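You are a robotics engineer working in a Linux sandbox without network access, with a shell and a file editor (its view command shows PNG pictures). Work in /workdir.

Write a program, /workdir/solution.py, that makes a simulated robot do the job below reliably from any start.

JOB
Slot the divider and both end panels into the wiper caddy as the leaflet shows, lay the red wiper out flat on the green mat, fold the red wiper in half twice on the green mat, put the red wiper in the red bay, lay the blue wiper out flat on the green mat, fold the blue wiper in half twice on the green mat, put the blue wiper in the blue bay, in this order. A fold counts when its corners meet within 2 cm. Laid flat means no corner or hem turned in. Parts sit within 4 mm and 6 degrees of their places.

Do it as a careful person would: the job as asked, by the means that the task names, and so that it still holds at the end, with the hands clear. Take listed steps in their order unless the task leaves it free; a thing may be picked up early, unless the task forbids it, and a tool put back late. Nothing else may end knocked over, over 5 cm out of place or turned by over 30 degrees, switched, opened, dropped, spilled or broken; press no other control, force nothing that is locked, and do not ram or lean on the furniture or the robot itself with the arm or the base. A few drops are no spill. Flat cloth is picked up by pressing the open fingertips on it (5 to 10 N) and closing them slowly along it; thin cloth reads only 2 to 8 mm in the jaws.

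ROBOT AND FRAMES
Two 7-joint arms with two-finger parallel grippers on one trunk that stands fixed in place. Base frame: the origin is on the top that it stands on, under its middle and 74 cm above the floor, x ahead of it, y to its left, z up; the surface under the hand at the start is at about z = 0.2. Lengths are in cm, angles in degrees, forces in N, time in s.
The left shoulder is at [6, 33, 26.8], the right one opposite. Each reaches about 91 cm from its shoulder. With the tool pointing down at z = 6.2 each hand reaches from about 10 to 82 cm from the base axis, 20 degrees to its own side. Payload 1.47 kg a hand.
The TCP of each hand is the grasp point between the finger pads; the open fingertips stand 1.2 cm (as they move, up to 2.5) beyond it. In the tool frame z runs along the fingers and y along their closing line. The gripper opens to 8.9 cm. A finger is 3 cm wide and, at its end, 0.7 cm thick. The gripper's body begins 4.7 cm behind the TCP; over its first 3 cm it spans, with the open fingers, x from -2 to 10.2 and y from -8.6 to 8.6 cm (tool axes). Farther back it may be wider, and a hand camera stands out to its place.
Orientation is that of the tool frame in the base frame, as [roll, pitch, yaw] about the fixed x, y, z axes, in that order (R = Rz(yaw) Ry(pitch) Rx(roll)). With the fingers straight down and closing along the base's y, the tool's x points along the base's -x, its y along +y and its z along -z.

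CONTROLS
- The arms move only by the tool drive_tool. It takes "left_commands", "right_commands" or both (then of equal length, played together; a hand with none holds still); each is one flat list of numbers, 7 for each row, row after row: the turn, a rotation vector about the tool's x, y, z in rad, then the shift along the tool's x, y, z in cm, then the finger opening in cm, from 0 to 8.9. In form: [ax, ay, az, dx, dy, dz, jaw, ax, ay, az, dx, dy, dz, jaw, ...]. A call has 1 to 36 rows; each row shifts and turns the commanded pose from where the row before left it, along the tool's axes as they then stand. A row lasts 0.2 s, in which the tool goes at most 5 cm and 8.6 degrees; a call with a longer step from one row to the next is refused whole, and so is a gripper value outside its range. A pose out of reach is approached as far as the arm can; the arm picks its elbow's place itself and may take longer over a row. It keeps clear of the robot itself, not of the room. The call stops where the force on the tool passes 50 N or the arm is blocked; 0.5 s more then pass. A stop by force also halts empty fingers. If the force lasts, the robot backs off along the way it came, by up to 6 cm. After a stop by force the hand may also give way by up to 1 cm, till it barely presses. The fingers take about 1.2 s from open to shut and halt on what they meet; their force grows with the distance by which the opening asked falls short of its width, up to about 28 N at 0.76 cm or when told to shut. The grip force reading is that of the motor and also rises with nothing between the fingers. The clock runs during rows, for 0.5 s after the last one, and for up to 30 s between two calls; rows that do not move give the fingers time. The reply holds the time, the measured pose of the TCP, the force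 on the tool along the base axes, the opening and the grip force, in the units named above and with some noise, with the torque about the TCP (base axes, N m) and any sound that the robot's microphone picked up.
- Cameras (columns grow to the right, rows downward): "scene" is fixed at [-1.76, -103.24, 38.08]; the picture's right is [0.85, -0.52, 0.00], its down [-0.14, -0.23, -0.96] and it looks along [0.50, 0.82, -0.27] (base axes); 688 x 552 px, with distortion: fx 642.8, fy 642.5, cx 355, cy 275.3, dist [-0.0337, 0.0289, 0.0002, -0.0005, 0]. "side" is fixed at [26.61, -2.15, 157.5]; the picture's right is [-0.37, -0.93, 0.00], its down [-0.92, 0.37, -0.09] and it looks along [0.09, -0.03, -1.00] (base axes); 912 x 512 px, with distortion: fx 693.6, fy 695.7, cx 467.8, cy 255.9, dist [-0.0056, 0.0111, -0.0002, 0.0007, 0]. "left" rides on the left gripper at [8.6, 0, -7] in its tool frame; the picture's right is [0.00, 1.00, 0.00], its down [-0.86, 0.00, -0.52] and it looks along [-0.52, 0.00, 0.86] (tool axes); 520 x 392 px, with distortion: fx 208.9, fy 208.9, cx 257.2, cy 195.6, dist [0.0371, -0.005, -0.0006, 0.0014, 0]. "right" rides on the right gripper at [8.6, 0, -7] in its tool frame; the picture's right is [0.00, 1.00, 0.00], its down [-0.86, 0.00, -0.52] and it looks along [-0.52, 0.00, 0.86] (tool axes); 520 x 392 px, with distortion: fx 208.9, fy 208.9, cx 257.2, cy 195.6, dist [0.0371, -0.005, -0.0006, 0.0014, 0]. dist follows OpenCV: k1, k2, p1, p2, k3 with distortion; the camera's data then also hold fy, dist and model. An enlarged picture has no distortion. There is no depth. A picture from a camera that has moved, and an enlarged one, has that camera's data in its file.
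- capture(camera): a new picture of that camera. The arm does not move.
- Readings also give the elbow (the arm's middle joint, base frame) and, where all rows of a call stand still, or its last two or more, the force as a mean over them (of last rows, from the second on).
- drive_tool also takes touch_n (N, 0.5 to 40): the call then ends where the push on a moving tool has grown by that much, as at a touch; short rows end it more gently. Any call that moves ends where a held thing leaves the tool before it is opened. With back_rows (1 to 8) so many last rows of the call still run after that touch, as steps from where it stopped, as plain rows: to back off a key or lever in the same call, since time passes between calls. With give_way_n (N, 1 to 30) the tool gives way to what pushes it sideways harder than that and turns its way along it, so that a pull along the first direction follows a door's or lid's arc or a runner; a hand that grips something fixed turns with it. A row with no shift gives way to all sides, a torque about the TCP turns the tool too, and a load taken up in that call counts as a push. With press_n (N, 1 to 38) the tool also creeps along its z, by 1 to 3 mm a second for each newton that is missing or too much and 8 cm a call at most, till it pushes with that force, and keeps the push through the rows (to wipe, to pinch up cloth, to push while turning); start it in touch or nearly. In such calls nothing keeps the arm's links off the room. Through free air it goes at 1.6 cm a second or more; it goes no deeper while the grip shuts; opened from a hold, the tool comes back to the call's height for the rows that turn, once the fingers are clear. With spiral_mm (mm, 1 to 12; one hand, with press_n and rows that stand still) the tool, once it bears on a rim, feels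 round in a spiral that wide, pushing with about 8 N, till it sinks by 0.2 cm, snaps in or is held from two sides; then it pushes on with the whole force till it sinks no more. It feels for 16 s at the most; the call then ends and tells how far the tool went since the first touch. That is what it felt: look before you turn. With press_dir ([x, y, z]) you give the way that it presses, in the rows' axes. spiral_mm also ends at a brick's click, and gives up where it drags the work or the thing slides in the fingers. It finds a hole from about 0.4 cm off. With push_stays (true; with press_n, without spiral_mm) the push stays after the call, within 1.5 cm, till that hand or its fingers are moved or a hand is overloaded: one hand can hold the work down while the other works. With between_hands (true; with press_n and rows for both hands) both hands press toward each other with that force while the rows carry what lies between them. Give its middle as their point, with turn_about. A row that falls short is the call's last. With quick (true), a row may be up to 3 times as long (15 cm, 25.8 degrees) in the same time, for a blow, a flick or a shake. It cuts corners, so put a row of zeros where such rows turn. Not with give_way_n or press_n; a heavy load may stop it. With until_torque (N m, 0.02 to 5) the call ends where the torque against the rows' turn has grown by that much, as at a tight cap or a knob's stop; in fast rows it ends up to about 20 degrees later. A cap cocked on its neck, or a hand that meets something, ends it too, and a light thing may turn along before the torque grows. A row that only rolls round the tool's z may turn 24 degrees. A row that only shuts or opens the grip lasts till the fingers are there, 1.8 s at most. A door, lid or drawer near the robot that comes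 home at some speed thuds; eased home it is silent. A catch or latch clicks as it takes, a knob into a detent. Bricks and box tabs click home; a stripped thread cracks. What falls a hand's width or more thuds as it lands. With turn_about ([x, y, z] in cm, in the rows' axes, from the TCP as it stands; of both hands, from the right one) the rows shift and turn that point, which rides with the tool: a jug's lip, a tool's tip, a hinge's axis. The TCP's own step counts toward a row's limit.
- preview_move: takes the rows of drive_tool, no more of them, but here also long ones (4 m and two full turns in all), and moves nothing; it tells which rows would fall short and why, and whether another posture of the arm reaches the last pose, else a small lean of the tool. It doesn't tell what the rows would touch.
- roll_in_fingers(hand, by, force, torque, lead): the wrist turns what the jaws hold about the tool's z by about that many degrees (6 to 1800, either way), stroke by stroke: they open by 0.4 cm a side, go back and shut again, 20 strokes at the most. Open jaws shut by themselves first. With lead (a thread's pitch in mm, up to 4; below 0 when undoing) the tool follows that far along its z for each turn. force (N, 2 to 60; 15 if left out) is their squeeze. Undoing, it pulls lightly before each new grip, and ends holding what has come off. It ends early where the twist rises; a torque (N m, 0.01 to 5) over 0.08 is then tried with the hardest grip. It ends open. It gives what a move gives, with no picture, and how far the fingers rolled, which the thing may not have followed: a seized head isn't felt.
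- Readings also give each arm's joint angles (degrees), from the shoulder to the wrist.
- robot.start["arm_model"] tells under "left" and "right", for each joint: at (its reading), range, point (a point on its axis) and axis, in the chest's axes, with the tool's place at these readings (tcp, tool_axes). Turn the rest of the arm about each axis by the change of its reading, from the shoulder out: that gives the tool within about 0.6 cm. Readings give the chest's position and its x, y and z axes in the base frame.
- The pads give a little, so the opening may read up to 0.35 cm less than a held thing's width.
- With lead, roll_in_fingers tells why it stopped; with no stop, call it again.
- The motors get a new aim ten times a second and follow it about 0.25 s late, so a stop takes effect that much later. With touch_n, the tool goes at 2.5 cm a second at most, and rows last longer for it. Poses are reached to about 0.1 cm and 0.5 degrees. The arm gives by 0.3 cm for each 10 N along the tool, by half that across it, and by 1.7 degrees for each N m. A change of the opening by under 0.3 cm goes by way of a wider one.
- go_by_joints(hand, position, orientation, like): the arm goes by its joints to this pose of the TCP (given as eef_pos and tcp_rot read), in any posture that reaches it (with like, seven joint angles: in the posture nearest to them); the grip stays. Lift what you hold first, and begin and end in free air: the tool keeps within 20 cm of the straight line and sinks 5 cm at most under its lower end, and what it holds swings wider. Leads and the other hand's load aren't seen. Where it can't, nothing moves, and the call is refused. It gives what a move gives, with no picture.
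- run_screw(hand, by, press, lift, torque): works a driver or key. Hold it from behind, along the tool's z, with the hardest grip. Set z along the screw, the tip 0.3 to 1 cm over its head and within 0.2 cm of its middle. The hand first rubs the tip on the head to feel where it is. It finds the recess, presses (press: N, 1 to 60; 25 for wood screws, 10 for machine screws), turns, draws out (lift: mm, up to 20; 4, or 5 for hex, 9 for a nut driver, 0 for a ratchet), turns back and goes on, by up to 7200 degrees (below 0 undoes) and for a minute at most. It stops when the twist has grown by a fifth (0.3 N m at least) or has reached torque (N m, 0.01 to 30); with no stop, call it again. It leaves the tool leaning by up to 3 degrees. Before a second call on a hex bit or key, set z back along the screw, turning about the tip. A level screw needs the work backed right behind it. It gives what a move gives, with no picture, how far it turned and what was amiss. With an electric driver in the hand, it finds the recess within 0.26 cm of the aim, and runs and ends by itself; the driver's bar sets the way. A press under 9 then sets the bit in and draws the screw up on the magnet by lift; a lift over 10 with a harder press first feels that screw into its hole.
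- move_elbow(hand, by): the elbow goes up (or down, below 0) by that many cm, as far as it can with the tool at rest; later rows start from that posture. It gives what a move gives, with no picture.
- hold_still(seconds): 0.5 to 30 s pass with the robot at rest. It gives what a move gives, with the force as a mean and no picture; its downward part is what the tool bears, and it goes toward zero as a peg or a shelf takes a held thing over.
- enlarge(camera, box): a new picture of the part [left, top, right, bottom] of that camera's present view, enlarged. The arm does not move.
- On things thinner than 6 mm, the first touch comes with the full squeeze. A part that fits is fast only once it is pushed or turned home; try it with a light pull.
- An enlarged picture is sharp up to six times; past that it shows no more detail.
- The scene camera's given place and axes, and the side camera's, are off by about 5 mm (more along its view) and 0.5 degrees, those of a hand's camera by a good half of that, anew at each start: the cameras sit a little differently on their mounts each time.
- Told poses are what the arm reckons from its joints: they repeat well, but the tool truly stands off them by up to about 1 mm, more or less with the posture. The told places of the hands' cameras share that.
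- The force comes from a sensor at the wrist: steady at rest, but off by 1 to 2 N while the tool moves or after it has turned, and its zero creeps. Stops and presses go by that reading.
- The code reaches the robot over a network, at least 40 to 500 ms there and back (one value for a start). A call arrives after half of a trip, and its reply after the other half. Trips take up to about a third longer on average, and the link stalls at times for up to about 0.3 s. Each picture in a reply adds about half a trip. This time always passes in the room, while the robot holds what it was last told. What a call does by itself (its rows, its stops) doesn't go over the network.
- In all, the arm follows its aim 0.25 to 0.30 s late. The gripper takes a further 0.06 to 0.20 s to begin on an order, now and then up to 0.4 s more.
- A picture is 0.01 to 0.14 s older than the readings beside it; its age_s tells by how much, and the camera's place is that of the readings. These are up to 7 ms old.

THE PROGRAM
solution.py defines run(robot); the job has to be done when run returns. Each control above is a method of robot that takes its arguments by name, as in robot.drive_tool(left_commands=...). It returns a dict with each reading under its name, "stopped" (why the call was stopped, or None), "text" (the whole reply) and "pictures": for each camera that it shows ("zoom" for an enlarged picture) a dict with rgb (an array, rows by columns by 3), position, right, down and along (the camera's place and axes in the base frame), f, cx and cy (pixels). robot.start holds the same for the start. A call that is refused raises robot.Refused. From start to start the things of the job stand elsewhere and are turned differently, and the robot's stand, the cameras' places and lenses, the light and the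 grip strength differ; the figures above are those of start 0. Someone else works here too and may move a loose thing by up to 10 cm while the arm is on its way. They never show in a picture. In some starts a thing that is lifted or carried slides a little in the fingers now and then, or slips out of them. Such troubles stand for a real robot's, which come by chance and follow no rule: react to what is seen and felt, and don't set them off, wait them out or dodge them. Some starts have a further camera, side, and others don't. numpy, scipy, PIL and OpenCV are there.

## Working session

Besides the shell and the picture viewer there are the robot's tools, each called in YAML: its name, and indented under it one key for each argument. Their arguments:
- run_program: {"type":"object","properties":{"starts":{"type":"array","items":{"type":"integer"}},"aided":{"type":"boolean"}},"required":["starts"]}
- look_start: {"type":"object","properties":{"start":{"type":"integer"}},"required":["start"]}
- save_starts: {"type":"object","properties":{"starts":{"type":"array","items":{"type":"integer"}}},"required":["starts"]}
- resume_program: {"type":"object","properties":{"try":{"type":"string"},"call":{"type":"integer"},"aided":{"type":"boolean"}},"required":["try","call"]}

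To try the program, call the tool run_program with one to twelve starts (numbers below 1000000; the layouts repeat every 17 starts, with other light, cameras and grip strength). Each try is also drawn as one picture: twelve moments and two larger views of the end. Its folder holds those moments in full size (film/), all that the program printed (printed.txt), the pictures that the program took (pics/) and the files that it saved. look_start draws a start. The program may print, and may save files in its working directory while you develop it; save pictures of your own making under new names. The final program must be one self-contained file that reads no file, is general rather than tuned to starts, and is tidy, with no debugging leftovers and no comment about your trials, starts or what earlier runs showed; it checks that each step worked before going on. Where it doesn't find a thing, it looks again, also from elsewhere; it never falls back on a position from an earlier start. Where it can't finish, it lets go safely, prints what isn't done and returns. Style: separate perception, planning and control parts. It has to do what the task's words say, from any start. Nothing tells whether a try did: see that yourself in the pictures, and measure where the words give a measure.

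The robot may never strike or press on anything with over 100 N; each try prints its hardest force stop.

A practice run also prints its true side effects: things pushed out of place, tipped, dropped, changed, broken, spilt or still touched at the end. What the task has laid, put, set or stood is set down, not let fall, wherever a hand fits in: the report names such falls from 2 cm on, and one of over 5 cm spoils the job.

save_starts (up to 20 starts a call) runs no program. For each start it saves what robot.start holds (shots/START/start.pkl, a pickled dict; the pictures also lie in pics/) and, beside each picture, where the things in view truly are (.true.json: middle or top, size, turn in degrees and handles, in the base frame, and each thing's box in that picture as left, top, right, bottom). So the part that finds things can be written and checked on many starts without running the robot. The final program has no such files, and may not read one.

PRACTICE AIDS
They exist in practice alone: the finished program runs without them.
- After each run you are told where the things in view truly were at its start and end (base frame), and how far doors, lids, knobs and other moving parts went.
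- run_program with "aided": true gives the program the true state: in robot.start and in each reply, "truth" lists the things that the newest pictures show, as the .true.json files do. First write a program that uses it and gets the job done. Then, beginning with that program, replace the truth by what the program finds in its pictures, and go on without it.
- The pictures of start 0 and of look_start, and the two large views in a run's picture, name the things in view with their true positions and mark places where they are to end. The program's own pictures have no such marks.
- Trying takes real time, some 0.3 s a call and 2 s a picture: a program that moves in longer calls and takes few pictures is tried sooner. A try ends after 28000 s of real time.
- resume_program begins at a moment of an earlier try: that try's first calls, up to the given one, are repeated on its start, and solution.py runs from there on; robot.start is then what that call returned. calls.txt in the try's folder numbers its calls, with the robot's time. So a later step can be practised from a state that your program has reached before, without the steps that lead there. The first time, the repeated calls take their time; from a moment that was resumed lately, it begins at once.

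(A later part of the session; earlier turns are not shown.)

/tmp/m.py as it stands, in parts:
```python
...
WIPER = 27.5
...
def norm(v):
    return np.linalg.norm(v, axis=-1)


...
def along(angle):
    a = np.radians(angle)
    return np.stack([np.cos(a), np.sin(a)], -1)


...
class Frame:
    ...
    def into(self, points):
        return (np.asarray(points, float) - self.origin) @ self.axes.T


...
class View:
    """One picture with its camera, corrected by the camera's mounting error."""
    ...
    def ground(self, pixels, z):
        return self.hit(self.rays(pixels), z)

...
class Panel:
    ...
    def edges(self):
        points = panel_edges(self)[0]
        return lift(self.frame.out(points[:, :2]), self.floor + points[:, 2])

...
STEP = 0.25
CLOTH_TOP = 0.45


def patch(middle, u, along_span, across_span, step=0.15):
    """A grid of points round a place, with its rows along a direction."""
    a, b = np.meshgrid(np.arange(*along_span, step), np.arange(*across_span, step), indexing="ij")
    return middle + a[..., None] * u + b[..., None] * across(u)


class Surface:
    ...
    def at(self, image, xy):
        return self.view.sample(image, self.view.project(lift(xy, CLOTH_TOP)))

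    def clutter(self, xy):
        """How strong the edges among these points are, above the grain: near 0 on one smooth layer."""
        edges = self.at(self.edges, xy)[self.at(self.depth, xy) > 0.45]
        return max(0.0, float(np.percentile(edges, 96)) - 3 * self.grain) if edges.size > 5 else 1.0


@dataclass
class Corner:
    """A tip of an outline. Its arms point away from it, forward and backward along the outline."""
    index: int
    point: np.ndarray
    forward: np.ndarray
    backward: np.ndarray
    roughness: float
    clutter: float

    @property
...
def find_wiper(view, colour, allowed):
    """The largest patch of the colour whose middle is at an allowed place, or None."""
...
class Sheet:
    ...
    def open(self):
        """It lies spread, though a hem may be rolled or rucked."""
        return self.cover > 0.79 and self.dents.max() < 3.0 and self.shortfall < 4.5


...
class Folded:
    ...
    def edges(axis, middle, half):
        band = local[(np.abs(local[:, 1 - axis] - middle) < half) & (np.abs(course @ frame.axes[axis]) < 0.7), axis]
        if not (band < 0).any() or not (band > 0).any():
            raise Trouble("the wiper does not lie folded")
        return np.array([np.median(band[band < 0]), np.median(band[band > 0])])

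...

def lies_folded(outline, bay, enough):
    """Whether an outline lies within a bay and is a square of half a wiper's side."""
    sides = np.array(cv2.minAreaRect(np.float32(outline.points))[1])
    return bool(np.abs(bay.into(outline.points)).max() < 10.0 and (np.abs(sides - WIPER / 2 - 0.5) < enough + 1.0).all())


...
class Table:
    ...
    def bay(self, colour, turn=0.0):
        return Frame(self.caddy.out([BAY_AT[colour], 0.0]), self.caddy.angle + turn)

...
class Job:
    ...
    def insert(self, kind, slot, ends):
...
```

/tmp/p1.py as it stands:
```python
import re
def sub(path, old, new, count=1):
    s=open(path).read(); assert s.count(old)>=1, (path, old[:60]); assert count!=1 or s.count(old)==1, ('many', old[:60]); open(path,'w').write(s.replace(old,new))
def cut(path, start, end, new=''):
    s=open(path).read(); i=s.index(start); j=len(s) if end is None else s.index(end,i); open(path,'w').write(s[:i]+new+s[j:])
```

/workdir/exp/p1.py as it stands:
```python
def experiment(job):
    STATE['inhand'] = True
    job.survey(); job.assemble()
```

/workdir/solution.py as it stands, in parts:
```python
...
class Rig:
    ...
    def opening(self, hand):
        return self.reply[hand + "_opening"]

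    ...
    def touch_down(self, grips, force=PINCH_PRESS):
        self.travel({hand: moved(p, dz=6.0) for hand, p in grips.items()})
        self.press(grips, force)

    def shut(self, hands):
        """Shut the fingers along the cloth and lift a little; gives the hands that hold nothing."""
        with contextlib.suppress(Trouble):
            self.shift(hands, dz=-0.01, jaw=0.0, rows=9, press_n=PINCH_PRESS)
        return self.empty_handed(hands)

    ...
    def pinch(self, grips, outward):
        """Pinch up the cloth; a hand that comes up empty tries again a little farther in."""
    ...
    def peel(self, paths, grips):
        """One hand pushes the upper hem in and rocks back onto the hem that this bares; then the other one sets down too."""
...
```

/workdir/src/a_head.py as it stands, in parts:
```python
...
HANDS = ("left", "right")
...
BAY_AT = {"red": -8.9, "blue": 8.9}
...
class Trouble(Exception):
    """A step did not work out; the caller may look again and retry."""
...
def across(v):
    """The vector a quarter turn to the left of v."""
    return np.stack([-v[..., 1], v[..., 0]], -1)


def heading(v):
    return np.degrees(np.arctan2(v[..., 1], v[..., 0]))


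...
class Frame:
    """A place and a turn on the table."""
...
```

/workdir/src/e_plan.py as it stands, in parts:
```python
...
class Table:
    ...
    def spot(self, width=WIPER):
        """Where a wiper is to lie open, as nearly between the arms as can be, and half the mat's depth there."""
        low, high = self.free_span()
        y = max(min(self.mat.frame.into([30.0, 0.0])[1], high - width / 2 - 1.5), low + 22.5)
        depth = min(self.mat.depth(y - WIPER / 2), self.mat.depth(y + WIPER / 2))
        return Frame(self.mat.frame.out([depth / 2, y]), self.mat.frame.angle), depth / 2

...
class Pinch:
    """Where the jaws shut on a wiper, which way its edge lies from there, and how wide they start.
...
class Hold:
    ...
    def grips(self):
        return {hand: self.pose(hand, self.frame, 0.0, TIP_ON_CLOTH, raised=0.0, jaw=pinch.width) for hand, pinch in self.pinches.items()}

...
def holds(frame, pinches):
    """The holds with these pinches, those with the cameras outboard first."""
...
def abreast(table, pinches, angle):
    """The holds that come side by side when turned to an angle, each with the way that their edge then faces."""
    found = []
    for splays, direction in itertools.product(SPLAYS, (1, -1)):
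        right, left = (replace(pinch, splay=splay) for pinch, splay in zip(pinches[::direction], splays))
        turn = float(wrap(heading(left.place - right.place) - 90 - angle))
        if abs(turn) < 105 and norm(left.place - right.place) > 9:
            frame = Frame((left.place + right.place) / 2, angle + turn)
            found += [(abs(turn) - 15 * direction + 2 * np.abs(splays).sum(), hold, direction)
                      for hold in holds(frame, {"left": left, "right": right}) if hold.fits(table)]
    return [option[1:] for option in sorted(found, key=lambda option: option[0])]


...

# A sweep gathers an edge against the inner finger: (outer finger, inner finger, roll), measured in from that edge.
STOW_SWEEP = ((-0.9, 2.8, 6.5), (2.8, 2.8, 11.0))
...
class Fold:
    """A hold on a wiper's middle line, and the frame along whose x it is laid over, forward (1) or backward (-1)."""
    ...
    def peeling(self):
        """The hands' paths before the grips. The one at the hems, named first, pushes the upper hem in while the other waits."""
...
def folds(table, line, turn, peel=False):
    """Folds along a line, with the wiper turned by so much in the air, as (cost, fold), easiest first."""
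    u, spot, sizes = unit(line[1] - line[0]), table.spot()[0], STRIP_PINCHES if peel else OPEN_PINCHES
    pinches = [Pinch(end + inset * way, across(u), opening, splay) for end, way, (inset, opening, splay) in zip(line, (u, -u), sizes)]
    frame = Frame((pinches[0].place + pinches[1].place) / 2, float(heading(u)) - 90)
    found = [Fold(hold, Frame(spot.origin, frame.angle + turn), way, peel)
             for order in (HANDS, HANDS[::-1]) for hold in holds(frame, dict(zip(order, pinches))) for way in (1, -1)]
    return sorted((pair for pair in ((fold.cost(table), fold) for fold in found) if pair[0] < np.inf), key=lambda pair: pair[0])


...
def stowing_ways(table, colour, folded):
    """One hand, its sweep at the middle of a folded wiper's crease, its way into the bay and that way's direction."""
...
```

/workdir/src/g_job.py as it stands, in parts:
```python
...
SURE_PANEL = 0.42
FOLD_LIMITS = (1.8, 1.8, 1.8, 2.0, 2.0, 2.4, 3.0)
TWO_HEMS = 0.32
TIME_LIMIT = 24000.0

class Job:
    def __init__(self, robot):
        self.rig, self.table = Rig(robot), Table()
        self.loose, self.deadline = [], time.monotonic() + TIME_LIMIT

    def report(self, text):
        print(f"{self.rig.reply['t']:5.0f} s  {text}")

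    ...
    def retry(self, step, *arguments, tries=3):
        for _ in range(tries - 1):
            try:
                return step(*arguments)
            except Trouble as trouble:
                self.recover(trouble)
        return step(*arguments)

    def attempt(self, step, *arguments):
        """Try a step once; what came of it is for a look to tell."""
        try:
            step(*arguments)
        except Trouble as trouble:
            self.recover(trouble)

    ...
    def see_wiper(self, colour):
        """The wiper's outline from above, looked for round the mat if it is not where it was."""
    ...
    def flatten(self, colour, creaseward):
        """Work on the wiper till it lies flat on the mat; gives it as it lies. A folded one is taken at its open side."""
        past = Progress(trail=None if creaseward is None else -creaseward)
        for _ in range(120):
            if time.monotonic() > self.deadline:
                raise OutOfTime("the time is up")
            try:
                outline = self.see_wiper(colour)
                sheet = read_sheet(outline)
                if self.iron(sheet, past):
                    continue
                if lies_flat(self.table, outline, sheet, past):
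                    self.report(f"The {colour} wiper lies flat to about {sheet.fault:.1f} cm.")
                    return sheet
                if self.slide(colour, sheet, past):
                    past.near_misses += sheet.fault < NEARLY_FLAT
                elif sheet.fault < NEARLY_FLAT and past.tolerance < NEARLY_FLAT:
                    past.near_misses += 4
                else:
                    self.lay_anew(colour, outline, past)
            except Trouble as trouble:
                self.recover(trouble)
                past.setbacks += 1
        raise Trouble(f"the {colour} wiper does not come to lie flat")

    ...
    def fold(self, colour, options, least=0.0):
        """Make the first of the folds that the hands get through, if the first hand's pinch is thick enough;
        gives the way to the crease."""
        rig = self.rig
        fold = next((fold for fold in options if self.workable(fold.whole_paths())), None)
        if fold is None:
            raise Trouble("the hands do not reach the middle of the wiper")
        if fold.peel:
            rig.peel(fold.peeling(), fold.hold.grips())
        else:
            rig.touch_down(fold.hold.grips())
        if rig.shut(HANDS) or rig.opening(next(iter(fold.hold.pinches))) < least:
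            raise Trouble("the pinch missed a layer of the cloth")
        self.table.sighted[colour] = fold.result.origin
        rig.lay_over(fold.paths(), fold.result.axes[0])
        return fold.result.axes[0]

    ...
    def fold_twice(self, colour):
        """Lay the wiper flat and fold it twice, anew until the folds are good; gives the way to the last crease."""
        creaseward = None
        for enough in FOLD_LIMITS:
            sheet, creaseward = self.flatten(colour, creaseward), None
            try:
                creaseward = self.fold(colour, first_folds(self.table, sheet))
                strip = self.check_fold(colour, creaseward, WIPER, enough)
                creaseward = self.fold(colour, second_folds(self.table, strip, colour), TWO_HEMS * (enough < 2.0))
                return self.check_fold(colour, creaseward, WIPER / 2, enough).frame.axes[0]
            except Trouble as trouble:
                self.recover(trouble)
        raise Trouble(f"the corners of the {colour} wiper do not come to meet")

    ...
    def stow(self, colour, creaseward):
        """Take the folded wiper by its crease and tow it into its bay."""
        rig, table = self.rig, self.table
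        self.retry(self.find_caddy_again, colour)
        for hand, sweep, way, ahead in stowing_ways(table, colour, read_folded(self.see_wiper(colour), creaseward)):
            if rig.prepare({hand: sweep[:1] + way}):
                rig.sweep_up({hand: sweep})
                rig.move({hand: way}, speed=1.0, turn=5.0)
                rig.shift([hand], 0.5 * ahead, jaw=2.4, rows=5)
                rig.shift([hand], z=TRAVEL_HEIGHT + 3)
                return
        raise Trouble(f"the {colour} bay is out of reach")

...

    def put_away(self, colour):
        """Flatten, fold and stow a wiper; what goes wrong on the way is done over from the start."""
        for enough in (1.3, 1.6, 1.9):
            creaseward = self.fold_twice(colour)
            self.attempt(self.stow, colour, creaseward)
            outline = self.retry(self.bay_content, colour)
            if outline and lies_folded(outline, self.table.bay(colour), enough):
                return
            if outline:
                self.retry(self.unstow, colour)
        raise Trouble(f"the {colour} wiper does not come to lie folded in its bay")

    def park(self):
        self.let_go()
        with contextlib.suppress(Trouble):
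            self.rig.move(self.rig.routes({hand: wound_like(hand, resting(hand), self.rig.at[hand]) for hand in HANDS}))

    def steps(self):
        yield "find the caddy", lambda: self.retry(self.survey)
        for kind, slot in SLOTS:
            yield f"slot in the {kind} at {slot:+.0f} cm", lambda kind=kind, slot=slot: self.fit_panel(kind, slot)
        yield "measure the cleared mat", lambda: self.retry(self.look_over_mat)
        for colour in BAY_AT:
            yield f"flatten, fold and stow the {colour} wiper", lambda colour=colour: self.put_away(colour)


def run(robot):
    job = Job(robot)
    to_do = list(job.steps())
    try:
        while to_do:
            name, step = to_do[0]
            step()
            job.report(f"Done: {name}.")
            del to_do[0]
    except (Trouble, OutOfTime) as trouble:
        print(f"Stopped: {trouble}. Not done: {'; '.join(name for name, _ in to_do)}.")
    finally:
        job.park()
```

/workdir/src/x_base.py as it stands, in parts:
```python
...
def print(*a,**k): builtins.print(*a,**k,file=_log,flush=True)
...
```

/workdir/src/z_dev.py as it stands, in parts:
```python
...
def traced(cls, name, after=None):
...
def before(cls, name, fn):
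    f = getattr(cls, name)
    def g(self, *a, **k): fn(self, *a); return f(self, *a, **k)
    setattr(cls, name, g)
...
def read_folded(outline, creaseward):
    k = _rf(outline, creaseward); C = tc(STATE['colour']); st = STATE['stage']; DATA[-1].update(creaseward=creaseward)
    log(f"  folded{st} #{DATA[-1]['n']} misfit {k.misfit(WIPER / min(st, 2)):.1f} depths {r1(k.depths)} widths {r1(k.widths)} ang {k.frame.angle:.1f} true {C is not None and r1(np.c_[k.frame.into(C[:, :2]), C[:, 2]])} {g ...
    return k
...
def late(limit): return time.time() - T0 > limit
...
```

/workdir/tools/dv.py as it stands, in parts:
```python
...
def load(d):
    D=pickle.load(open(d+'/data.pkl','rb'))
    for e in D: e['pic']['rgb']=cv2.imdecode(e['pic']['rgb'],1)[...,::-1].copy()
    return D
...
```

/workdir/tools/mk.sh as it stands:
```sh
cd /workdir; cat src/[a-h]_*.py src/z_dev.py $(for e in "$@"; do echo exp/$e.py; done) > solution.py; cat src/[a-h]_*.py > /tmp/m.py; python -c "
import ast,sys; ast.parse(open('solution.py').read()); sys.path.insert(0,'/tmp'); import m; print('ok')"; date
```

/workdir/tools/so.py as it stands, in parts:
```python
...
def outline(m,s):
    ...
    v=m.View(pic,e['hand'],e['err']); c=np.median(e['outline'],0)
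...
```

View /tmp/bay2.png

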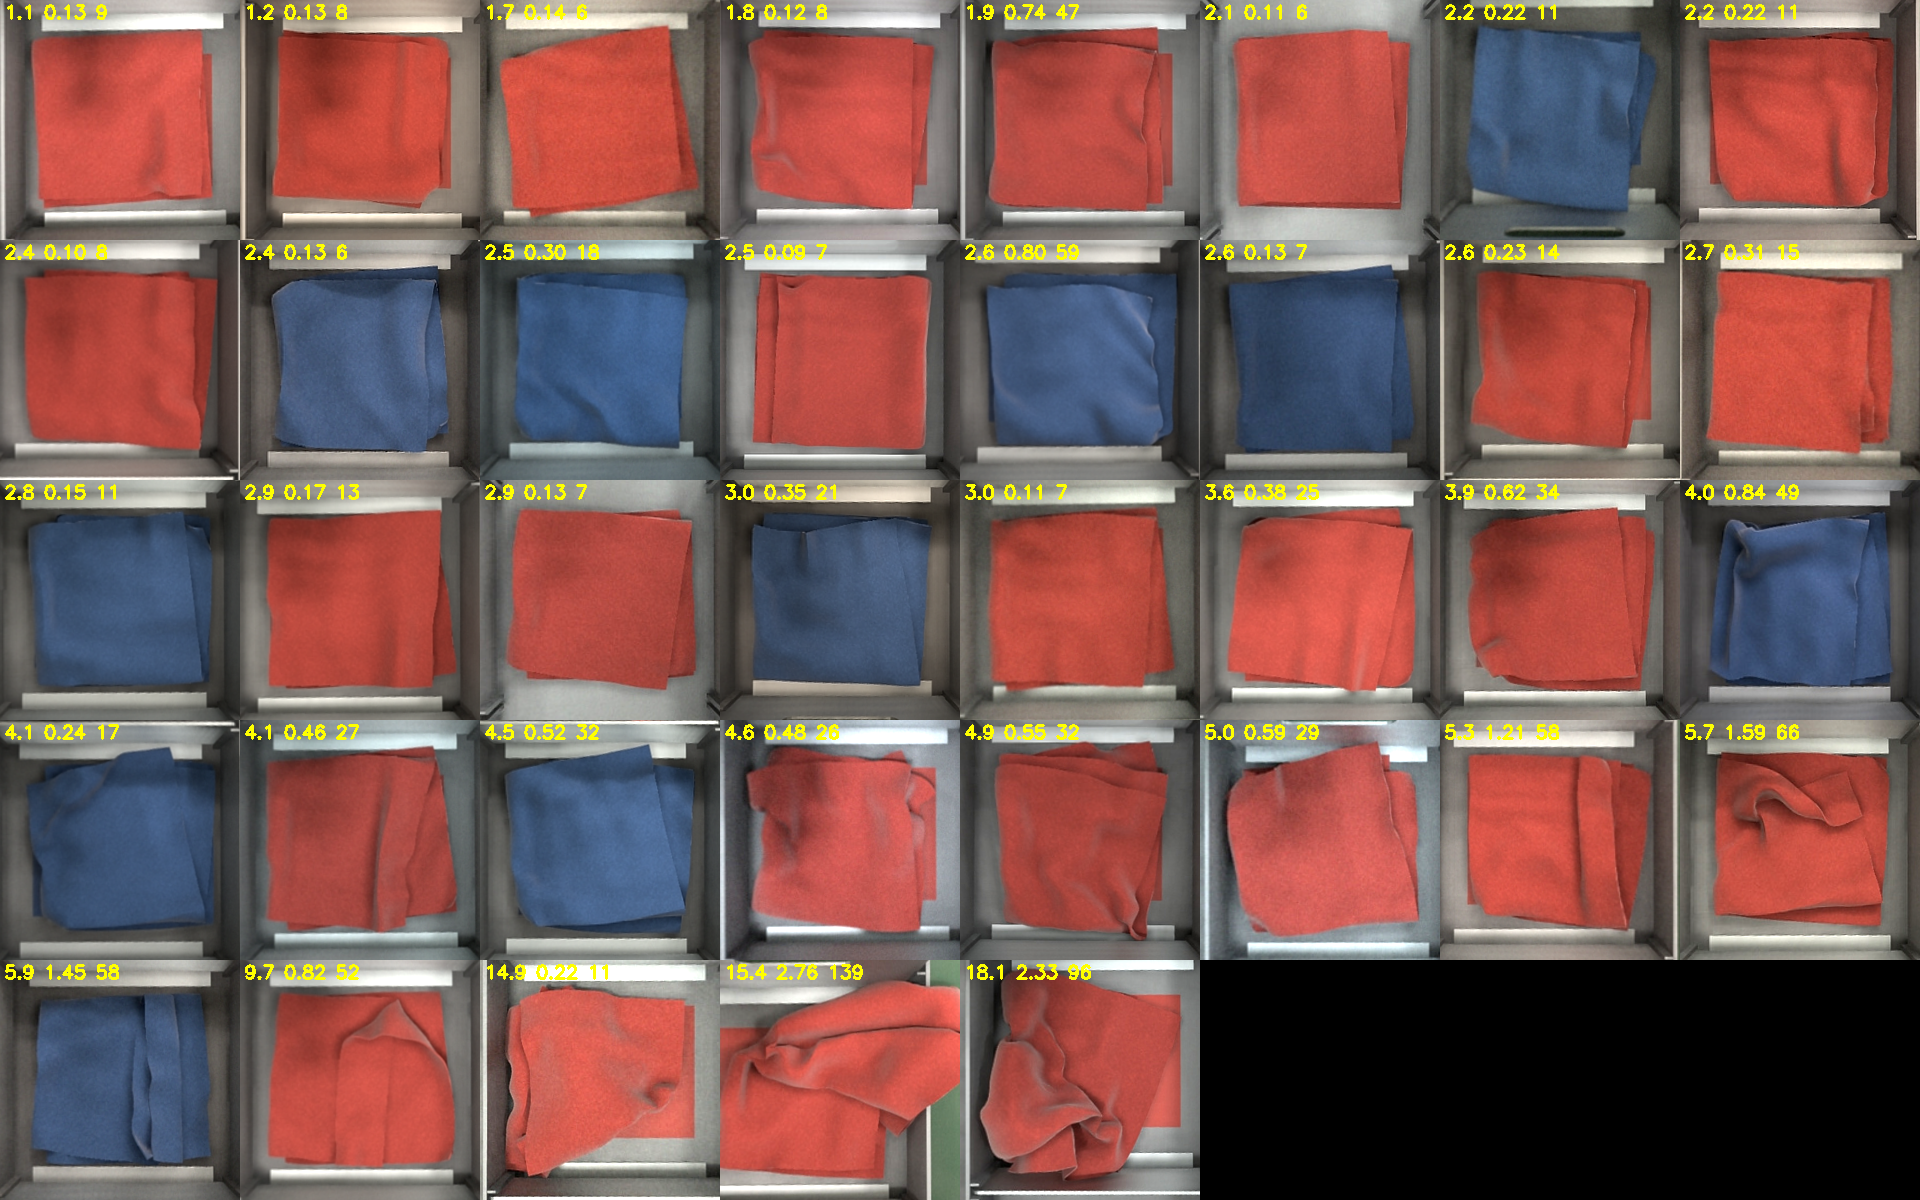

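```bash
cd /workdir; cat > /tmp/e1.py <<'E'
exec(open('/tmp/p1.py').read())
sub('src/d_cloth.py','''        return max(0.0, float(np.percentile(edges, 96)) - 3 * self.grain) if edges.size > 5 else 1.0
''','''        return max(0.0, float(np.percentile(edges, 96)) - 3 * self.grain) if edges.size > 5 else 1.0

    def deepest_hem(self, middle):
        """How far inside the outline a crisp, straight edge runs: there an upper layer ends short of a lower one."""
        deepest = 0.0
        for angle in range(0, 180, 6):
            xy = patch(middle, along(angle), (-9, 9), (-9, 9), step=0.1)
            shade = ndimage.uniform_filter1d(self.at(self.shade, xy), 25, axis=0)
            fine, broad = (ndimage.gaussian_filter1d(shade, blur, axis=1, order=1) for blur in (0.9, 3.0))
            depth = ndimage.minimum_filter1d(self.at(self.depth, xy), 25, axis=0)
            deepest = max(deepest, float(depth[np.abs(fine - broad) > HEM_CONTRAST].max(initial=0.0)))
        return deepest
''')
sub('src/d_cloth.py','CLOTH_TOP = 0.45\n','CLOTH_TOP = 0.45\nHEM_CONTRAST = 0.028\n')
cut('src/d_cloth.py','def lies_folded(',None,'''def layer_shift(outline, bay):
    """How far the layers of a wiper in a bay lie apart; infinite unless it lies inside, a square of half its side."""
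    sides = np.array(cv2.minAreaRect(np.float32(outline.points))[1])
    if np.abs(bay.into(outline.points)).max() > 10.0 or np.abs(sides - WIPER / 2 - 0.5).max() > 2.6:
        return np.inf
    return outline.surface.deepest_hem(outline.middle)
''')
E
python /tmp/e1.py; cat src/[a-h]_*.py > /tmp/m.py; cat > /tmp/hem3.py <<'E'
import sys,pickle,cv2,numpy as np,time
sys.path.insert(0,'/tmp'); import m as S
items=pickle.load(open('/tmp/bays.pkl','rb'))
for gap,name,c,J,err in items:
    v=S.View(J,'left',err); mid=v.ground(np.array([[v.rgb.shape[1]/2,v.rgb.shape[0]/2]]),.5)[0]
    o=S.find_wiper(v,c,lambda xy:S.norm(xy-mid)<12); r=[]
    for S.HEM_CONTRAST in (.02,.024,.028,.033): t=time.time(); r.append(o.surface.deepest_hem(o.middle))
    print(gap,name,c,np.round(r,2),round(time.time()-t,2),round(o.cover*4,2))
E
python /tmp/hem3.py
```

```text
1.1 046_3 red [1.28 1.27 1.14 1.13] 0.15 1.08
1.2 5002 red [1.52 1.28 1.28 1.28] 0.16 1.05
1.7 046_7 red [1.54 1.42 1.42 1.42] 0.16 1.09
1.8 046_4 red [2.05 1.93 1.93 1.93] 0.16 1.06
1.9 046_2 red [3.3  3.23 3.23 3.23] 0.16 1.12
2.1 045_13 red [1.89 1.86 1.82 1.76] 0.16 1.07
2.2 5009 blue [3.15 2.07 2.02 1.97] 0.17 1.06
2.2 5010 red [5.34 2.21 1.98 1.94] 0.17 1.09
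2.4 5006 red [2.34 2.34 2.34 2.34] 0.17 1.16
2.4 5010 blue [2.38 2.27 2.17 2.13] 0.17 1.04
2.5 5011 blue [3.46 3.26 3.   1.78] 0.16 1.02
2.5 029_2 red [2.25 2.22 2.08 2.05] 0.18 1.06
2.6 5006 blue [3.3  3.21 3.21 3.18] 0.17 1.13
2.6 046_3 blue [2.17 2.17 2.16 2.15] 0.16 1.08
2.6 046_15 red [2.64 2.51 2.51 2.44] 0.15 1.03
2.7 031_7 red [2.7  2.68 2.67 2.57] 0.16 1.12
2.8 5008 blue [2.36 2.36 2.31 2.28] 0.16 1.07
2.9 5008 red [2.59 2.45 2.25 2.22] 0.16 1.12
2.9 039_13 red [2.33 2.33 2.2  2.2 ] 0.18 1.12
3.0 5002 blue [3.29 3.09 2.88 2.67] 0.16 1.02
3.0 5009 red [2.37 2.24 2.24 2.23] 0.17 1.1
3.6 5003 red [2.86 2.85 2.72 2.72] 0.17 1.11
3.9 046_8 red [3.38 3.38 3.26 3.26] 0.21 1.1
4.0 046_4 blue [3.81 3.81 3.78 3.75] 0.17 1.02
4.1 5001 blue [2.78 2.6  2.52 2.34] 0.23 1.09
4.1 5011 red [6.68 6.62 6.6  6.3 ] 0.16 1.11
4.5 5003 blue [3.2  3.06 3.06 3.06] 0.17 1.09
4.6 029_16 red [3.06 3.06 2.98 2.81] 0.17 1.09
4.9 029_14 red [2.97 2.94 2.94 2.83] 0.28 1.06
5.0 041_5 red [2.87 2.87 2.87 2.87] 0.23 1.11
5.3 5007 red [6.17 6.12 6.1  6.1 ] 0.16 1.05
5.7 041_1 red [6.39 6.36 6.24 6.13] 0.18 1.04
5.9 5007 blue [6.29 6.29 6.29 6.28] 0.17 1.02
9.7 5001 red [6.13 6.13 6.04 5.34] 0.16 1.1
14.9 041_9 red [2.73 2.24 2.2  2.2 ] 0.17 1.07
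15.4 041_3 red [6.6  6.46 6.44 6.44] 0.18 1.37
18.1 029_0 red [6.41 6.32 6.27 6.21] 0.22 1.23
```

```bash
cd /workdir; ls -t exp | head -5; cat exp/$(ls -t exp | head -1); for r in 042 043 044 045; do echo == $r; ls runs/${r}_start13; head -3 runs/${r}_start13/log.txt | cut -c1-200; head -3 runs/${r}_start13/calls.txt; done; sed -n '/^def experiment/,$p' runs/045_start13/solution.py | head -60; cut -c1-260 runs/045_start13/log.txt
```

```text
g3.py
n4.py
n3.py
g2.py
n2.py
LIMIT = 3100
def _late(s, *a):
    if late(LIMIT) and STATE.get('stage') == 0: raise TimeoutError
before(Job, 'see_wiper', _late)
def _late2(s, *a):
    if late(1900): raise TimeoutError
before(Job, 'look_over_mat', _late2)
_su = Rig.sweep_up
def sweep_up(s, paths):
    _su(s, paths); handpeek('swept', next(iter(paths)))
Rig.sweep_up = sweep_up
SWEEPS = [((-0.9, 2.8, 6.5), (2.8, 2.8, 11.0)), ((-0.9, 3.2, 4.0), (3.2, 3.2, 8.0)), ((-1.2, 4.0, 2.5), (4.0, 4.0, 5.0))]
ORDER = [6, 8, 10, 0, 1, 2, 3, 4, 7, 12, 14, 15]
def _pick(s, *a):
    global STOW_SWEEP
    n = start_number(s); STATE['stows'] = STATE.get('stows', -1) + 1
    k = ((ORDER.index(n) if n in ORDER else 0) + STATE['stows']) % 3; STOW_SWEEP = SWEEPS[k]; log('  SWEEP variant', k)
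before(Job, 'stow', _pick)
_mv = Rig.move
def move(s, paths, **k):
    if k.get('speed') == 1.0 and k.get('turn') == 5.0 and STATE.get('stage') == 3:
        (h, way), = paths.items()
        for a, b in ((0, 5), (5, 9), (9, 13)):
            _mv(s, {h: way[a:b]}, **k); v = STATE.get('tag'); STATE['tag'] = 'tow'; s.view(h, None); STATE['tag'] = v; log('  tow', gaps(STATE['colour']))
        return False
    return _mv(s, paths, **k)
Rig.move = move
== 042
calls.pkl
calls.txt
data.pkl
film
film.png
log.txt
pics
printed.txt
solution.py
 392.1   see_wiper #2 l cover 1.010 fault 0.5 dent [0.2, 0.3, 0.5, 0.2] ruck [0.0, 0.01, 0.0, 0.0] curl [0.1, 0.1, 0.5, 0.1] mat 0.98
         TRUE [[21.2, -16.4, 0.5], [48.7, -15.6, 0.4], [48.3, 11.5, 0.3], [21.1, 11.4, 1.1]] open 1.0 top 1.1 sides [27.5, 27.1, 27.2, 27.8] max 38.9
 392.1 > fold red
1 1.1 s drive_tool
2 2.8 s go_by_joints
3 4.7 s drive_tool
== 043
calls.pkl
calls.txt
data.pkl
film
film.png
log.txt
pics
printed.txt
solution.py
 392.1   see_wiper #2 l cover 1.010 fault 0.5 dent [0.3, 0.3, 0.5, 0.1] ruck [0.0, 0.01, 0.0, 0.0] curl [0.0, 0.1, 0.6, 0.1] mat 0.98
         TRUE [[21.2, -16.4, 0.5], [48.7, -15.6, 0.4], [48.3, 11.5, 0.3], [21.1, 11.4, 1.1]] open 1.0 top 1.1 sides [27.5, 27.1, 27.2, 27.8] max 38.9
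 392.1 > fold red
1 1.1 s drive_tool
2 2.8 s go_by_joints
3 4.7 s drive_tool
== 044
calls.pkl
calls.txt
data.pkl
film
film.png
log.txt
pics
printed.txt
solution.py
 445.2       joints r [53.4, -7.7, -12.9, 106.7, -1.5, 80.9, -139.4] 1.8s
 450.6   see_wiper #2 r cover 0.513 fault 10.7 dent [0.2, 0.3, 0.4, 0.2] ruck [0.01, 0.03, 0.0, 0.0] curl [0.2, 0.2, 0.6, 0.1] mat 1.00
         TRUE [[23.4, 3.8, 0.5], [51.1, 3.0, 0.3], [50.9, 3.7, 0.3], [23.7, 3.8, 1.3]] open 0.5 top 1.4 sides [27.7, 0.7, 27.2, 0.9] max 27.7
1 1.1 s drive_tool
2 2.8 s go_by_joints
3 4.7 s drive_tool
== 045
calls.pkl
calls.txt
data.pkl
film
film.png
log.txt
pics
printed.txt
solution.py
 445.1       joints r [52.7, -7.9, -12.0, 107.0, -1.7, 80.5, -139.1] 1.9s
 449.1   see_wiper #2 r cover 0.513 fault 10.7 dent [0.2, 0.4, 0.4, 0.1] ruck [0.0, 0.03, 0.0, 0.0] curl [0.2, 0.3, 0.7, 0.0] mat 1.00
         TRUE [[23.4, 3.8, 0.5], [51.1, 3.0, 0.3], [50.9, 3.7, 0.3], [23.7, 3.8, 1.3]] open 0.5 top 1.4 sides [27.7, 0.7, 27.2, 0.9] max 27.7
1 1.1 s drive_tool
2 2.8 s go_by_joints
3 4.7 s drive_tool
def experiment(job):
    o = job.see_wiper('red'); STATE['stage'] = 1; ahead = along(heading(o.middle - tc('red')[:, :2].mean(0)))
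    ahead = job.fold('red', second_folds(job.table, read_folded(o, ahead), 'red'))
    job.stow('red', ahead); job.bay_content('red')
Job.find_caddy_again = lambda s, c: None
_mv = Rig.move
def move(s, paths, **k):
    if k.get('speed') == 1.0 and k.get('turn') == 5.0 and STATE['stage'] == 3:
        (h, way), = paths.items()
        for a, b in ((0, 5), (5, 9), (9, 11), (11, 13)):
            _mv(s, {h: way[a:b]}, **k); v = STATE.get('tag'); STATE['tag'] = 'tow'; s.view(h, None); STATE['tag'] = v; log('  tow', gaps('red'))
        return False
    return _mv(s, paths, **k)
Rig.move = move
 445.1       joints r [52.7, -7.9, -12.0, 107.0, -1.7, 80.5, -139.1] 1.9s
 449.1   see_wiper #2 r cover 0.513 fault 10.7 dent [0.2, 0.4, 0.4, 0.1] ruck [0.0, 0.03, 0.0, 0.0] curl [0.2, 0.3, 0.7, 0.0] mat 1.00
         TRUE [[23.4, 3.8, 0.5], [51.1, 3.0, 0.3], [50.9, 3.7, 0.3], [23.7, 3.8, 1.3]] open 0.5 top 1.4 sides [27.7, 0.7, 27.2, 0.9] max 27.7
 449.1   folded1 #2 misfit 0.7 depths [13.9, 13.9, 13.9] widths [27.9, 27.9] ang -89.9 true [[-6.6, -14.0, 0.5], [-5.8, 13.7, 0.3], [-6.5, 13.5, 0.3], [-6.6, -13.7, 1.3]] GAPS [0.7, 0.9, 27.2, 27.4, 27.5, 27.7]
 449.1 > fold red
 451.5       joints l [-50.3, -28.6, 8.6, 125.2, 3.9, 83.2, 129.5] 5.1s
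 456.6       joints r [33.5, -7.6, 5.5, 106.8, 0.6, 80.7, 111.4] 5.7s
 491.1   empty_handed l ok 0.43; r ok 0.20;
 491.1   layover 2 ahead [-1.0, -0.0] {'left': ([37.4, 3.4], 133, 0.43), 'right': ([37.5, -8.3], 128, 0.2)}
 493.0    lifted #3 [0.43, 0.2]
 506.7 > stow red
 514.4   see_wiper #5 r cover 0.260 fault 16.3 dent [0.1, 0.1, 0.5, 0.6] ruck [0.27, 0.06, 0.02, 0.08] curl [0.8, 0.1, 0.6, 0.2] mat 1.00
         TRUE [[41.0, 3.5, 0.3], [41.4, 3.8, 0.6], [40.6, 4.1, 1.0], [40.4, 3.7, 0.3]] open 0.27 top 2.4 sides [0.6, 0.9, 0.8, 0.6] max 1.0
 514.4   folded3 #5 misfit 1.4 depths [14.3, 13.9, 13.3] widths [14.5, 13.9] ang -181.1 true [[-6.8, -6.2, 0.3], [-7.2, -6.5, 0.6], [-6.4, -6.8, 1.0], [-6.2, -6.4, 0.3]] GAPS [0.6, 0.6, 0.8, 0.9, 1.0, 1.0]
 526.7   empty_handed r ok 0.32;
 533.0   tow GAPS [0.5, 0.6, 0.8, 1.3, 1.7, 1.9]
 536.3   tow GAPS [0.4, 0.6, 0.8, 1.3, 1.6, 1.8]
 540.0   tow GAPS [0.9, 1.1, 1.4, 1.6, 1.9, 2.0]
 542.3   tow GAPS [0.2, 0.4, 0.6, 1.7, 1.7, 2.0]
 547.0       joints r [-23.5, -35.5, -1.7, 130.2, -0.9, 85.2, -118.1] 3.0s
 552.5   bay_content RESULT bay #10 [14.7, 14.9] [7.5, 7.5] GAPS [0.2, 0.5, 0.7, 1.7, 1.7, 2.1] TRUE [[26.3, -34.2, 1.0], [26.4, -33.8, 1.3], [25.5, -35.7, 1.4], [26.3, -34.3, 0.8]] open 0.27 top 2.7 sides [0.5, 2.1, 1.7, 0.2] max 2.1
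 552.5 > let_go
 554.4 end; real 439
```

```bash
cd /workdir; cat > /tmp/e2.py <<'E'
exec(open('/tmp/p1.py').read())
G='src/g_job.py'
sub(G,'FOLD_LIMITS = (1.8, 1.8, 1.8, 2.0, 2.0, 2.4, 3.0)\n','FOLD_LIMITS = 5 * (1.8,) + 7 * (2.0,) + 2 * (2.4, 3.0)\nBAY_LIMITS = 4 * (2.0,) + 2 * (2.4,) + 2 * (3.0,)\n')
sub(G,'''        if fold.peel:
            rig.peel(fold.peeling(), fold.hold.grips())
        else:
            rig.touch_down(fold.hold.grips())
        if rig.shut(HANDS) or rig.opening(next(iter(fold.hold.pinches))) < least:
            raise Trouble("the pinch missed a layer of the cloth")
''','''        if fold.peel:
            rig.peel(fold.peeling(), fold.hold.grips())
            if rig.shut(HANDS) or rig.opening(next(iter(fold.hold.pinches))) < least:
                raise Trouble("the pinch missed a layer of the cloth")
        else:
            rig.pinch(fold.hold.grips(), dict.fromkeys(HANDS, np.zeros(2)))
''')
sub(G,'''        outline = self.see_wiper(colour)
        folded = read_folded''','''        outline = self.retry(self.see_wiper, colour)
        folded = read_folded''')
sub(G,'''        for hand, sweep, way, ahead in stowing_ways(table, colour, read_folded(self.see_wiper(colour), creaseward)):
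''','''        folded = read_folded(self.retry(self.see_wiper, colour), creaseward)
        for hand, sweep, way, ahead in stowing_ways(table, colour, folded):
''')
cut(G,'    def put_away(self, colour):','    def park(self):','''    def put_away(self, colour, until):
        """Flatten, fold and stow a wiper. If its layers shift on the way, all is done over, till a share of the time is gone."""
        for tries, enough in enumerate(BAY_LIMITS, 1):
            self.attempt(self.stow, colour, self.fold_twice(colour))
            outline = self.retry(self.bay_content, colour)
            if outline is None:
                continue
            shift, hurried = layer_shift(outline, self.table.bay(colour)), self.time_gone() > until
            self.report(f"The {colour} wiper is in its bay; its layers meet to about {shift:.1f} cm.")
            if shift <= enough or tries == len(BAY_LIMITS) or (hurried and shift < 3.5) or self.time_gone() > until + 0.15:
                if shift > CORNERS_MEET:
                    self.flaws.append(f"the {colour} wiper's corners may lie over {CORNERS_MEET:.0f} cm apart in its bay")
                return
            self.retry(self.unstow, colour)
        raise Trouble(f"the {colour} wiper does not come to lie in its bay")

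''')
sub(G,'''        for colour in BAY_AT:
            yield f"flatten, fold and stow the {colour} wiper", lambda colour=colour: self.put_away(colour)
''','''        yield "flatten, fold and stow the red wiper", lambda: self.put_away("red", until=0.33)
        yield "flatten, fold and stow the blue wiper", lambda: self.put_away("blue", until=0.66)
''')
sub(G,'''        self.loose, self.deadline = [], time.monotonic() + TIME_LIMIT
''','''        self.loose, self.flaws, self.began = [], [], time.monotonic()

    def time_gone(self):
        return (time.monotonic() - self.began) / TIME_LIMIT
''')
sub(G,'time.monotonic() > self.deadline','self.time_gone() > 1')
sub(G,'TWO_HEMS = 0.32\n','CORNERS_MEET = 2.0\nTWO_HEMS = 0.32\n')
sub(G,'TWO_HEMS * (enough < 2.0)','TWO_HEMS * (enough < CORNERS_MEET)')
sub(G,'''    finally:
        job.park()''','''    finally:
        job.park()
    for flaw in job.flaws:
        print(f"Not fully done: {flaw}.")''')
P='src/e_plan.py'
sub(P,'''    pinches = [Pinch(end + inset * way, across(u), opening, splay) for end, way, (inset, opening, splay) in zip(line, (u, -u), sizes)]
    frame = Frame((pinches[0].place + pinches[1].place) / 2, float(heading(u)) - 90)
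    found = [Fold(hold, Frame(spot.origin, frame.angle + turn), way, peel)
             for order in (HANDS, HANDS[::-1]) for hold in holds(frame, dict(zip(order, pinches))) for way in (1, -1)]
''','''    found = []
    for way in (1, -1):
        ends = line - peel * way * TOP_LEAD / 2 * across(u)
        pinches = [Pinch(end + inset * inward, across(u), opening, splay) for end, inward, (inset, opening, splay) in zip(ends, (u, -u), sizes)]
        frame = Frame((pinches[0].place + pinches[1].place) / 2, float(heading(u)) - 90)
        found += [Fold(hold, Frame(spot.origin, frame.angle + turn), way, peel)
                  for order in (HANDS, HANDS[::-1]) for hold in holds(frame, dict(zip(order, pinches)))]
''')
sub(P,'''# A sweep gathers''','''# Towing draws the upper half of a folded wiper toward the crease, so the second fold leaves that half a little longer.
TOP_LEAD = 0.4

# A sweep gathers''')
E
python /tmp/e2.py; grep -n "def across" -A3 src/a_head.py; grep -n "class Frame" -A22 src/a_head.py; cat exp/r13.py; for r in 042 044; do echo == $r; awk -v a=$([ $r = 042 ] && echo 375 || echo 432) '$2>a && $2<a+22' runs/${r}_start13/calls.txt; done; diff <(sed -n '/^# ---- development harness/,$p' runs/045_start13/solution.py) src/z_dev.py | grep '^<' | tail -45 | cut -c1-250
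```

```text
65:def across(v):
66-    """The vector a quarter turn to the left of v."""
67-    return np.stack([-v[..., 1], v[..., 0]], -1)
68-
100:class Frame:
101-    """A place and a turn on the table."""
102-    origin: np.ndarray
103-    angle: float
104-
105-    @property
106-    def axes(self):
107-        return np.array([along(self.angle), along(self.angle + 90)])
108-
109-    def out(self, local):
110-        return self.origin + np.asarray(local, float) @ self.axes
111-
112-    def into(self, points):
113-        return (np.asarray(points, float) - self.origin) @ self.axes.T
114-
115-
116-def pose(xy, z, yaw, jaw, tilt=(0.0, 0.0)):
117-    """[x, y, z, yaw, tilt x, tilt y, jaw]. At yaw 0 the camera is on the hand's -x side and
118-    the jaws close along y; yaw is not wrapped, so that it tells how the wrist is wound."""
119-    return np.array([xy[0], xy[1], z, yaw, tilt[0], tilt[1], jaw], float)
120-
121-
122-def leaning(direction, angle):
_run0 = run
def run(robot):
    robot.start.setdefault('pictures', {})
    if 'scene' not in robot.start['pictures']:
        for c in ('scene', 'left', 'right'): robot.start['pictures'][c] = robot.capture(camera=c)['pictures'][c]
    _run0(robot)
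def _steps(job):
    job.table.caddy = Frame(np.array([41.63, -40.91]), 0.15); job.table.mat = Mat(Frame(np.array([21.5, 13.5]), 0.1), (np.array([31.2, -15.0]), np.array([0.0, 1.0])))
    job.rig.errors.update(left=np.array([-0.01, -0.11, -0.76, -0.04, 0.1, 0.21]), right=np.array([0.29, -0.01, 0.1, -0.45, -0.12, -0.27]))
    job.table.sighted['red'] = job.table.spot()[0].origin; STATE.update(colour='red', stage=0)
    yield 'experiment', lambda: experiment(job)
Job.steps = _steps
def rel(label, frame):
    C = tc(STATE['colour']); log('RES', label, C is not None and r1(np.c_[frame.into(C[:, :2]), C[:, 2]]), gaps(STATE['colour']))
== 042
197 375.3 s drive_tool
198 376.6 s drive_tool
199 380.2 s drive_tool
200 381.5 s drive_tool
201 385.1 s drive_tool
202 385.2 s preview_move
203 387.9 s drive_tool
204 388.8 s drive_tool
205 388.9 s capture
206 389.1 s enlarge
207 389.4 s capture
208 389.6 s capture
209 389.8 s capture
210 390.1 s preview_move
211 391.2 s drive_tool
212 392.1 s drive_tool
213 392.2 s capture
214 392.4 s enlarge
215 393.8 s drive_tool
== 044
232 433.6 s drive_tool
233 434.7 s drive_tool
234 434.8 s enlarge
235 440.0 s drive_tool
236 440.1 s preview_move
237 442.4 s drive_tool
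238 443.2 s drive_tool
239 443.4 s capture
240 443.6 s capture
241 443.8 s capture
242 445.2 s drive_tool
243 447.0 s go_by_joints
244 447.1 s preview_move
245 449.0 s drive_tool
246 450.6 s drive_tool
247 450.8 s capture
248 451.0 s enlarge
249 453.0 s drive_tool
<     g = seated(s.table, *a); m = STATE['mp']; T = true('caddy ' + a[0]); C = true('wiper caddy')
< traced(Job, 'is_seated', _seated)
< for _n in ('insert', 'clear_round', 'lay_from_tip', 'flatten', 'fold', 'stand_up', 'stow', 'unstow', 'let_go'): traced(Job, _n)
< _run0 = run
< def run(robot):
<     robot.start.setdefault('pictures', {})
<     if 'scene' not in robot.start['pictures']:
<         for c in ('scene', 'left', 'right'): robot.start['pictures'][c] = robot.capture(camera=c)['pictures'][c]
<     _run0(robot)
< def _steps(job):
<     job.table.caddy = Frame(np.array([41.63, -40.91]), 0.15); job.table.mat = Mat(Frame(np.array([21.5, 13.5]), 0.1), (np.array([31.2, -15.0]), np.array([0.0, 1.0])))
<     job.rig.errors.update(left=np.array([-0.01, -0.11, -0.76, -0.04, 0.1, 0.21]), right=np.array([0.29, -0.01, 0.1, -0.45, -0.12, -0.27]))
<     job.table.sighted['red'] = job.table.spot()[0].origin; STATE.update(colour='red', stage=0)
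<     yield 'experiment', lambda: experiment(job)
< Job.steps = _steps
< def rel(label, frame):
<     C = tc(STATE['colour']); log('RES', label, C is not None and r1(np.c_[frame.into(C[:, :2]), C[:, 2]]), gaps(STATE['colour']))
< def experiment(job):
<     o = job.see_wiper('red'); STATE['stage'] = 1; ahead = along(heading(o.middle - tc('red')[:, :2].mean(0)))
<     ahead = job.fold('red', second_folds(job.table, read_folded(o, ahead), 'red'))
<     job.stow('red', ahead); job.bay_content('red')
< Job.find_caddy_again = lambda s, c: None
< _mv = Rig.move
< def move(s, paths, **k):
<     if k.get('speed') == 1.0 and k.get('turn') == 5.0 and STATE['stage'] == 3:
<         (h, way), = paths.items()
<         for a, b in ((0, 5), (5, 9), (9, 11), (11, 13)):
<             _mv(s, {h: way[a:b]}, **k); v = STATE.get('tag'); STATE['tag'] = 'tow'; s.view(h, None); STATE['tag'] = v; log('  tow', gaps('red'))
<         return False
<     return _mv(s, paths, **k)
< Rig.move = move
```

```bash
cd /workdir; for r in runs/0[34]*_start13; do echo $r $(head -206 $r/calls.txt | md5sum | cut -c1-6) $(head -238 $r/calls.txt | md5sum | cut -c1-6) $(wc -l < $r/calls.txt) $(head -1 $r/log.txt | cut -c1-40); done; grep -n "class Mat" -A12 src/c_things.py
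cat > exp/q1.py <<'E'
def experiment(job):
    job.put_away('red', until=0.33)
def _late(s, *a):
    if late(620): raise TimeoutError
for _m in ('see_wiper', 'unstow'): before(Job, _m, _late)
def _stop(s, *a): raise TimeoutError
before(Job, 'unstow', _stop)
traced(Job, 'report', lambda s, a, r: a[0])
E
sh tools/mk.sh; cp /tmp/m.py old/final_candidate2.py; (time python tools/mock.py 0) 2>&1 | grep -v -E "^\s+TRUE|joints" | tail -32 | cut -c1-200
```

```text
runs/031_start13 a45e91 b6b635 572 1.1 joints r [19.7, -25.6, -3.7
runs/032_start13 8733ca fb8835 328 1.1 joints r [19.4, -25.5, -3.5
runs/033_start13 8733ca 2beeb0 268 392.0 see_wiper #2 l cover 1.010 faul
runs/034_start13 8733ca 2beeb0 276 437.2 see_wiper #2 r cover 0.506 faul
runs/035_start13 8733ca 2beeb0 279 437.2 see_wiper #2 r cover 0.507 faul
runs/036_start13 8733ca 68afbf 269 392.0 see_wiper #2 l cover 1.010 faul
runs/037_start13 8733ca 68afbf 275 445.2 joints r [53.4, -7.7, -12.9
runs/038_start13 8733ca 68afbf 281 445.7 joints r [53.5, -7.8, -12.8
runs/039_start13 8733ca 254c71 303 389.1 > flatten red
runs/040_start13 8733ca 37e202 331 392.1 see_wiper #2 l cover 1.010 faul
runs/042_start13 8733ca f4dc25 229 392.1 see_wiper #2 l cover 1.010 faul
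runs/043_start13 8733ca 5489c1 264 392.1 see_wiper #2 l cover 1.010 faul
runs/044_start13 8733ca 68afbf 323 445.2 joints r [53.4, -7.7, -12.9
runs/045_start13 8733ca 68afbf 303 445.1 joints r [52.7, -7.9, -12.0
4:class Mat:
5-    """The free part of the mat, in a frame at its near left corner: x away from the robot, y to the left."""
6-    frame: Frame
7-    foot: tuple
8-
9-    def depth(self, y):
10-        """How far the mat is free before the leaflet's foot."""
11-        point, direction = self.foot
12-        return point[0] + (y - point[1]) * direction[0] / direction[1]
13-
14-
15-def find_mat(views, caddy):
16-    """The mat's near and left edges and the foot of the leaflet, left of the caddy."""
ok
 531.8   empty_handed l ok 0.36; r ok 0.36;
 531.8    hang turn 40 [13.5, 0.0]
 542.0   tauten 3.4 gap 28.5
 557.0   see_wiper #43 r cover 0.923 fault 1.7 dent [0.1, 0.0, 0.1, 0.0] ruck [0.0, 0.0, 0.0, 0.0] curl [0.0, 0.0, 0.0, 0.0] mat 1.00
 567.6   stroke True [([24.6, 8.7], [-3.5, 0.4]), ([24.6, -12.4], [-3.5, -0.4])]
 574.8   see_wiper #45 l cover 1.005 fault 0.2 dent [0.2, 0.0, 0.1, 0.2] ruck [0.0, 0.0, 0.0, 0.0] curl [0.0, 0.0, 0.0, 0.0] mat 0.91
 594.0   stroke True [([44.4, -13.7], [3.8, -0.5]), ([44.4, 9.8], [3.8, 0.5])]
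 600.4   see_wiper #47 l cover 1.002 fault 0.1 dent [0.0, 0.1, 0.1, 0.1] ruck [0.0, 0.0, 0.01, 0.0] curl [0.0, 0.0, 0.0, 0.0] mat 1.00
 600.4 > fold blue
 623.4   empty_handed l ok 0.36; r ok 0.36;
 623.4   layover 1 ahead [-0.0, 1.0] {'left': ([48.3, -1.9], -140, 0.36), 'right': ([24.5, -1.9], -121, 0.36)}
 644.0   see_wiper #49 l cover 0.504 fault 10.9 dent [0.1, 0.0, 0.1, 0.0] ruck [0.0, 0.01, 0.0, 0.0] curl [0.0, 0.0, 0.0, 0.0] mat 1.00
 644.0   folded1 #49 misfit 0.7 depths [13.9, 13.9, 13.9] widths [27.5, 27.5] ang 90.1 true [[-7.0, -13.7, 0.3], [6.8, -13.7, 0.5], [6.8, 13.8, 0.7], [-7.0, 13.8, 0.9]] GAPS [13.8, 13.8, 27.5, 27.5, 3
 644.0 > fold blue 0.32
 673.6   empty_handed l ok 0.36; r ok 0.36;
 673.6   layover 2 ahead [1.0, 0.0] {'right': ([36.5, -5.3], 132, 0.36), 'left': ([36.5, 6.5], 131, 0.36)}
 675.4    lifted #50 [0.36, 0.36]
 694.6   see_wiper #52 r cover 0.253 fault 16.4 dent [0.0, 0.1, 0.0, 0.1] ruck [0.0, 0.0, 0.0, 0.0] curl [0.0, 0.0, 0.0, 0.0] mat 1.00
 694.6   folded2 #52 misfit 0.6 depths [13.9, 13.8, 13.9] widths [13.8, 13.8] ang 0.1 true [[-6.8, -6.9, 0.3], [7.0, -6.9, 0.5], [7.0, 6.9, 0.7], [-6.8, 6.9, 0.9]] GAPS [13.8, 13.8, 13.8, 13.8, 19.5, 
 694.6 > stow blue
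 698.0   find_caddy_again [41.5, -40.99] 0.0
 701.4   see_wiper #55 r cover 0.253 fault 16.4 dent [0.0, 0.1, 0.0, 0.1] ruck [0.0, 0.0, 0.0, 0.0] curl [0.0, 0.0, 0.0, 0.0] mat 1.00
 701.4   folded3 #55 misfit 0.6 depths [13.9, 13.9, 13.9] widths [13.8, 13.8] ang 0.1 true [[-6.8, -6.9, 0.3], [7.0, -7.0, 0.5], [7.0, 6.8, 0.7], [-6.8, 6.9, 0.9]] GAPS [13.8, 13.8, 13.8, 13.8, 19.5, 
 717.2   empty_handed r ok 0.36;
 740.6   bay_content RESULT bay #56 [14.2, 14.0] [7.2, 7.1] GAPS [14.0, 14.0, 14.0, 14.0, 19.8, 19.8] TRUE [[43.4, -48.0, 0.3], [57.4, -48.0, 0.5], [57.4, -34.0, 0.7], [43.4, -34.0, 0.9]] open True to
 740.6 > let_go
 742.4 end; real 9


real	0m9.885s
user	0m9.779s
sys	0m0.300s
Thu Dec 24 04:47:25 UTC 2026
```

```bash
cd /workdir; sh tools/mk.sh r13 q1
```

```text
ok
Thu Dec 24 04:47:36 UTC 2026
```

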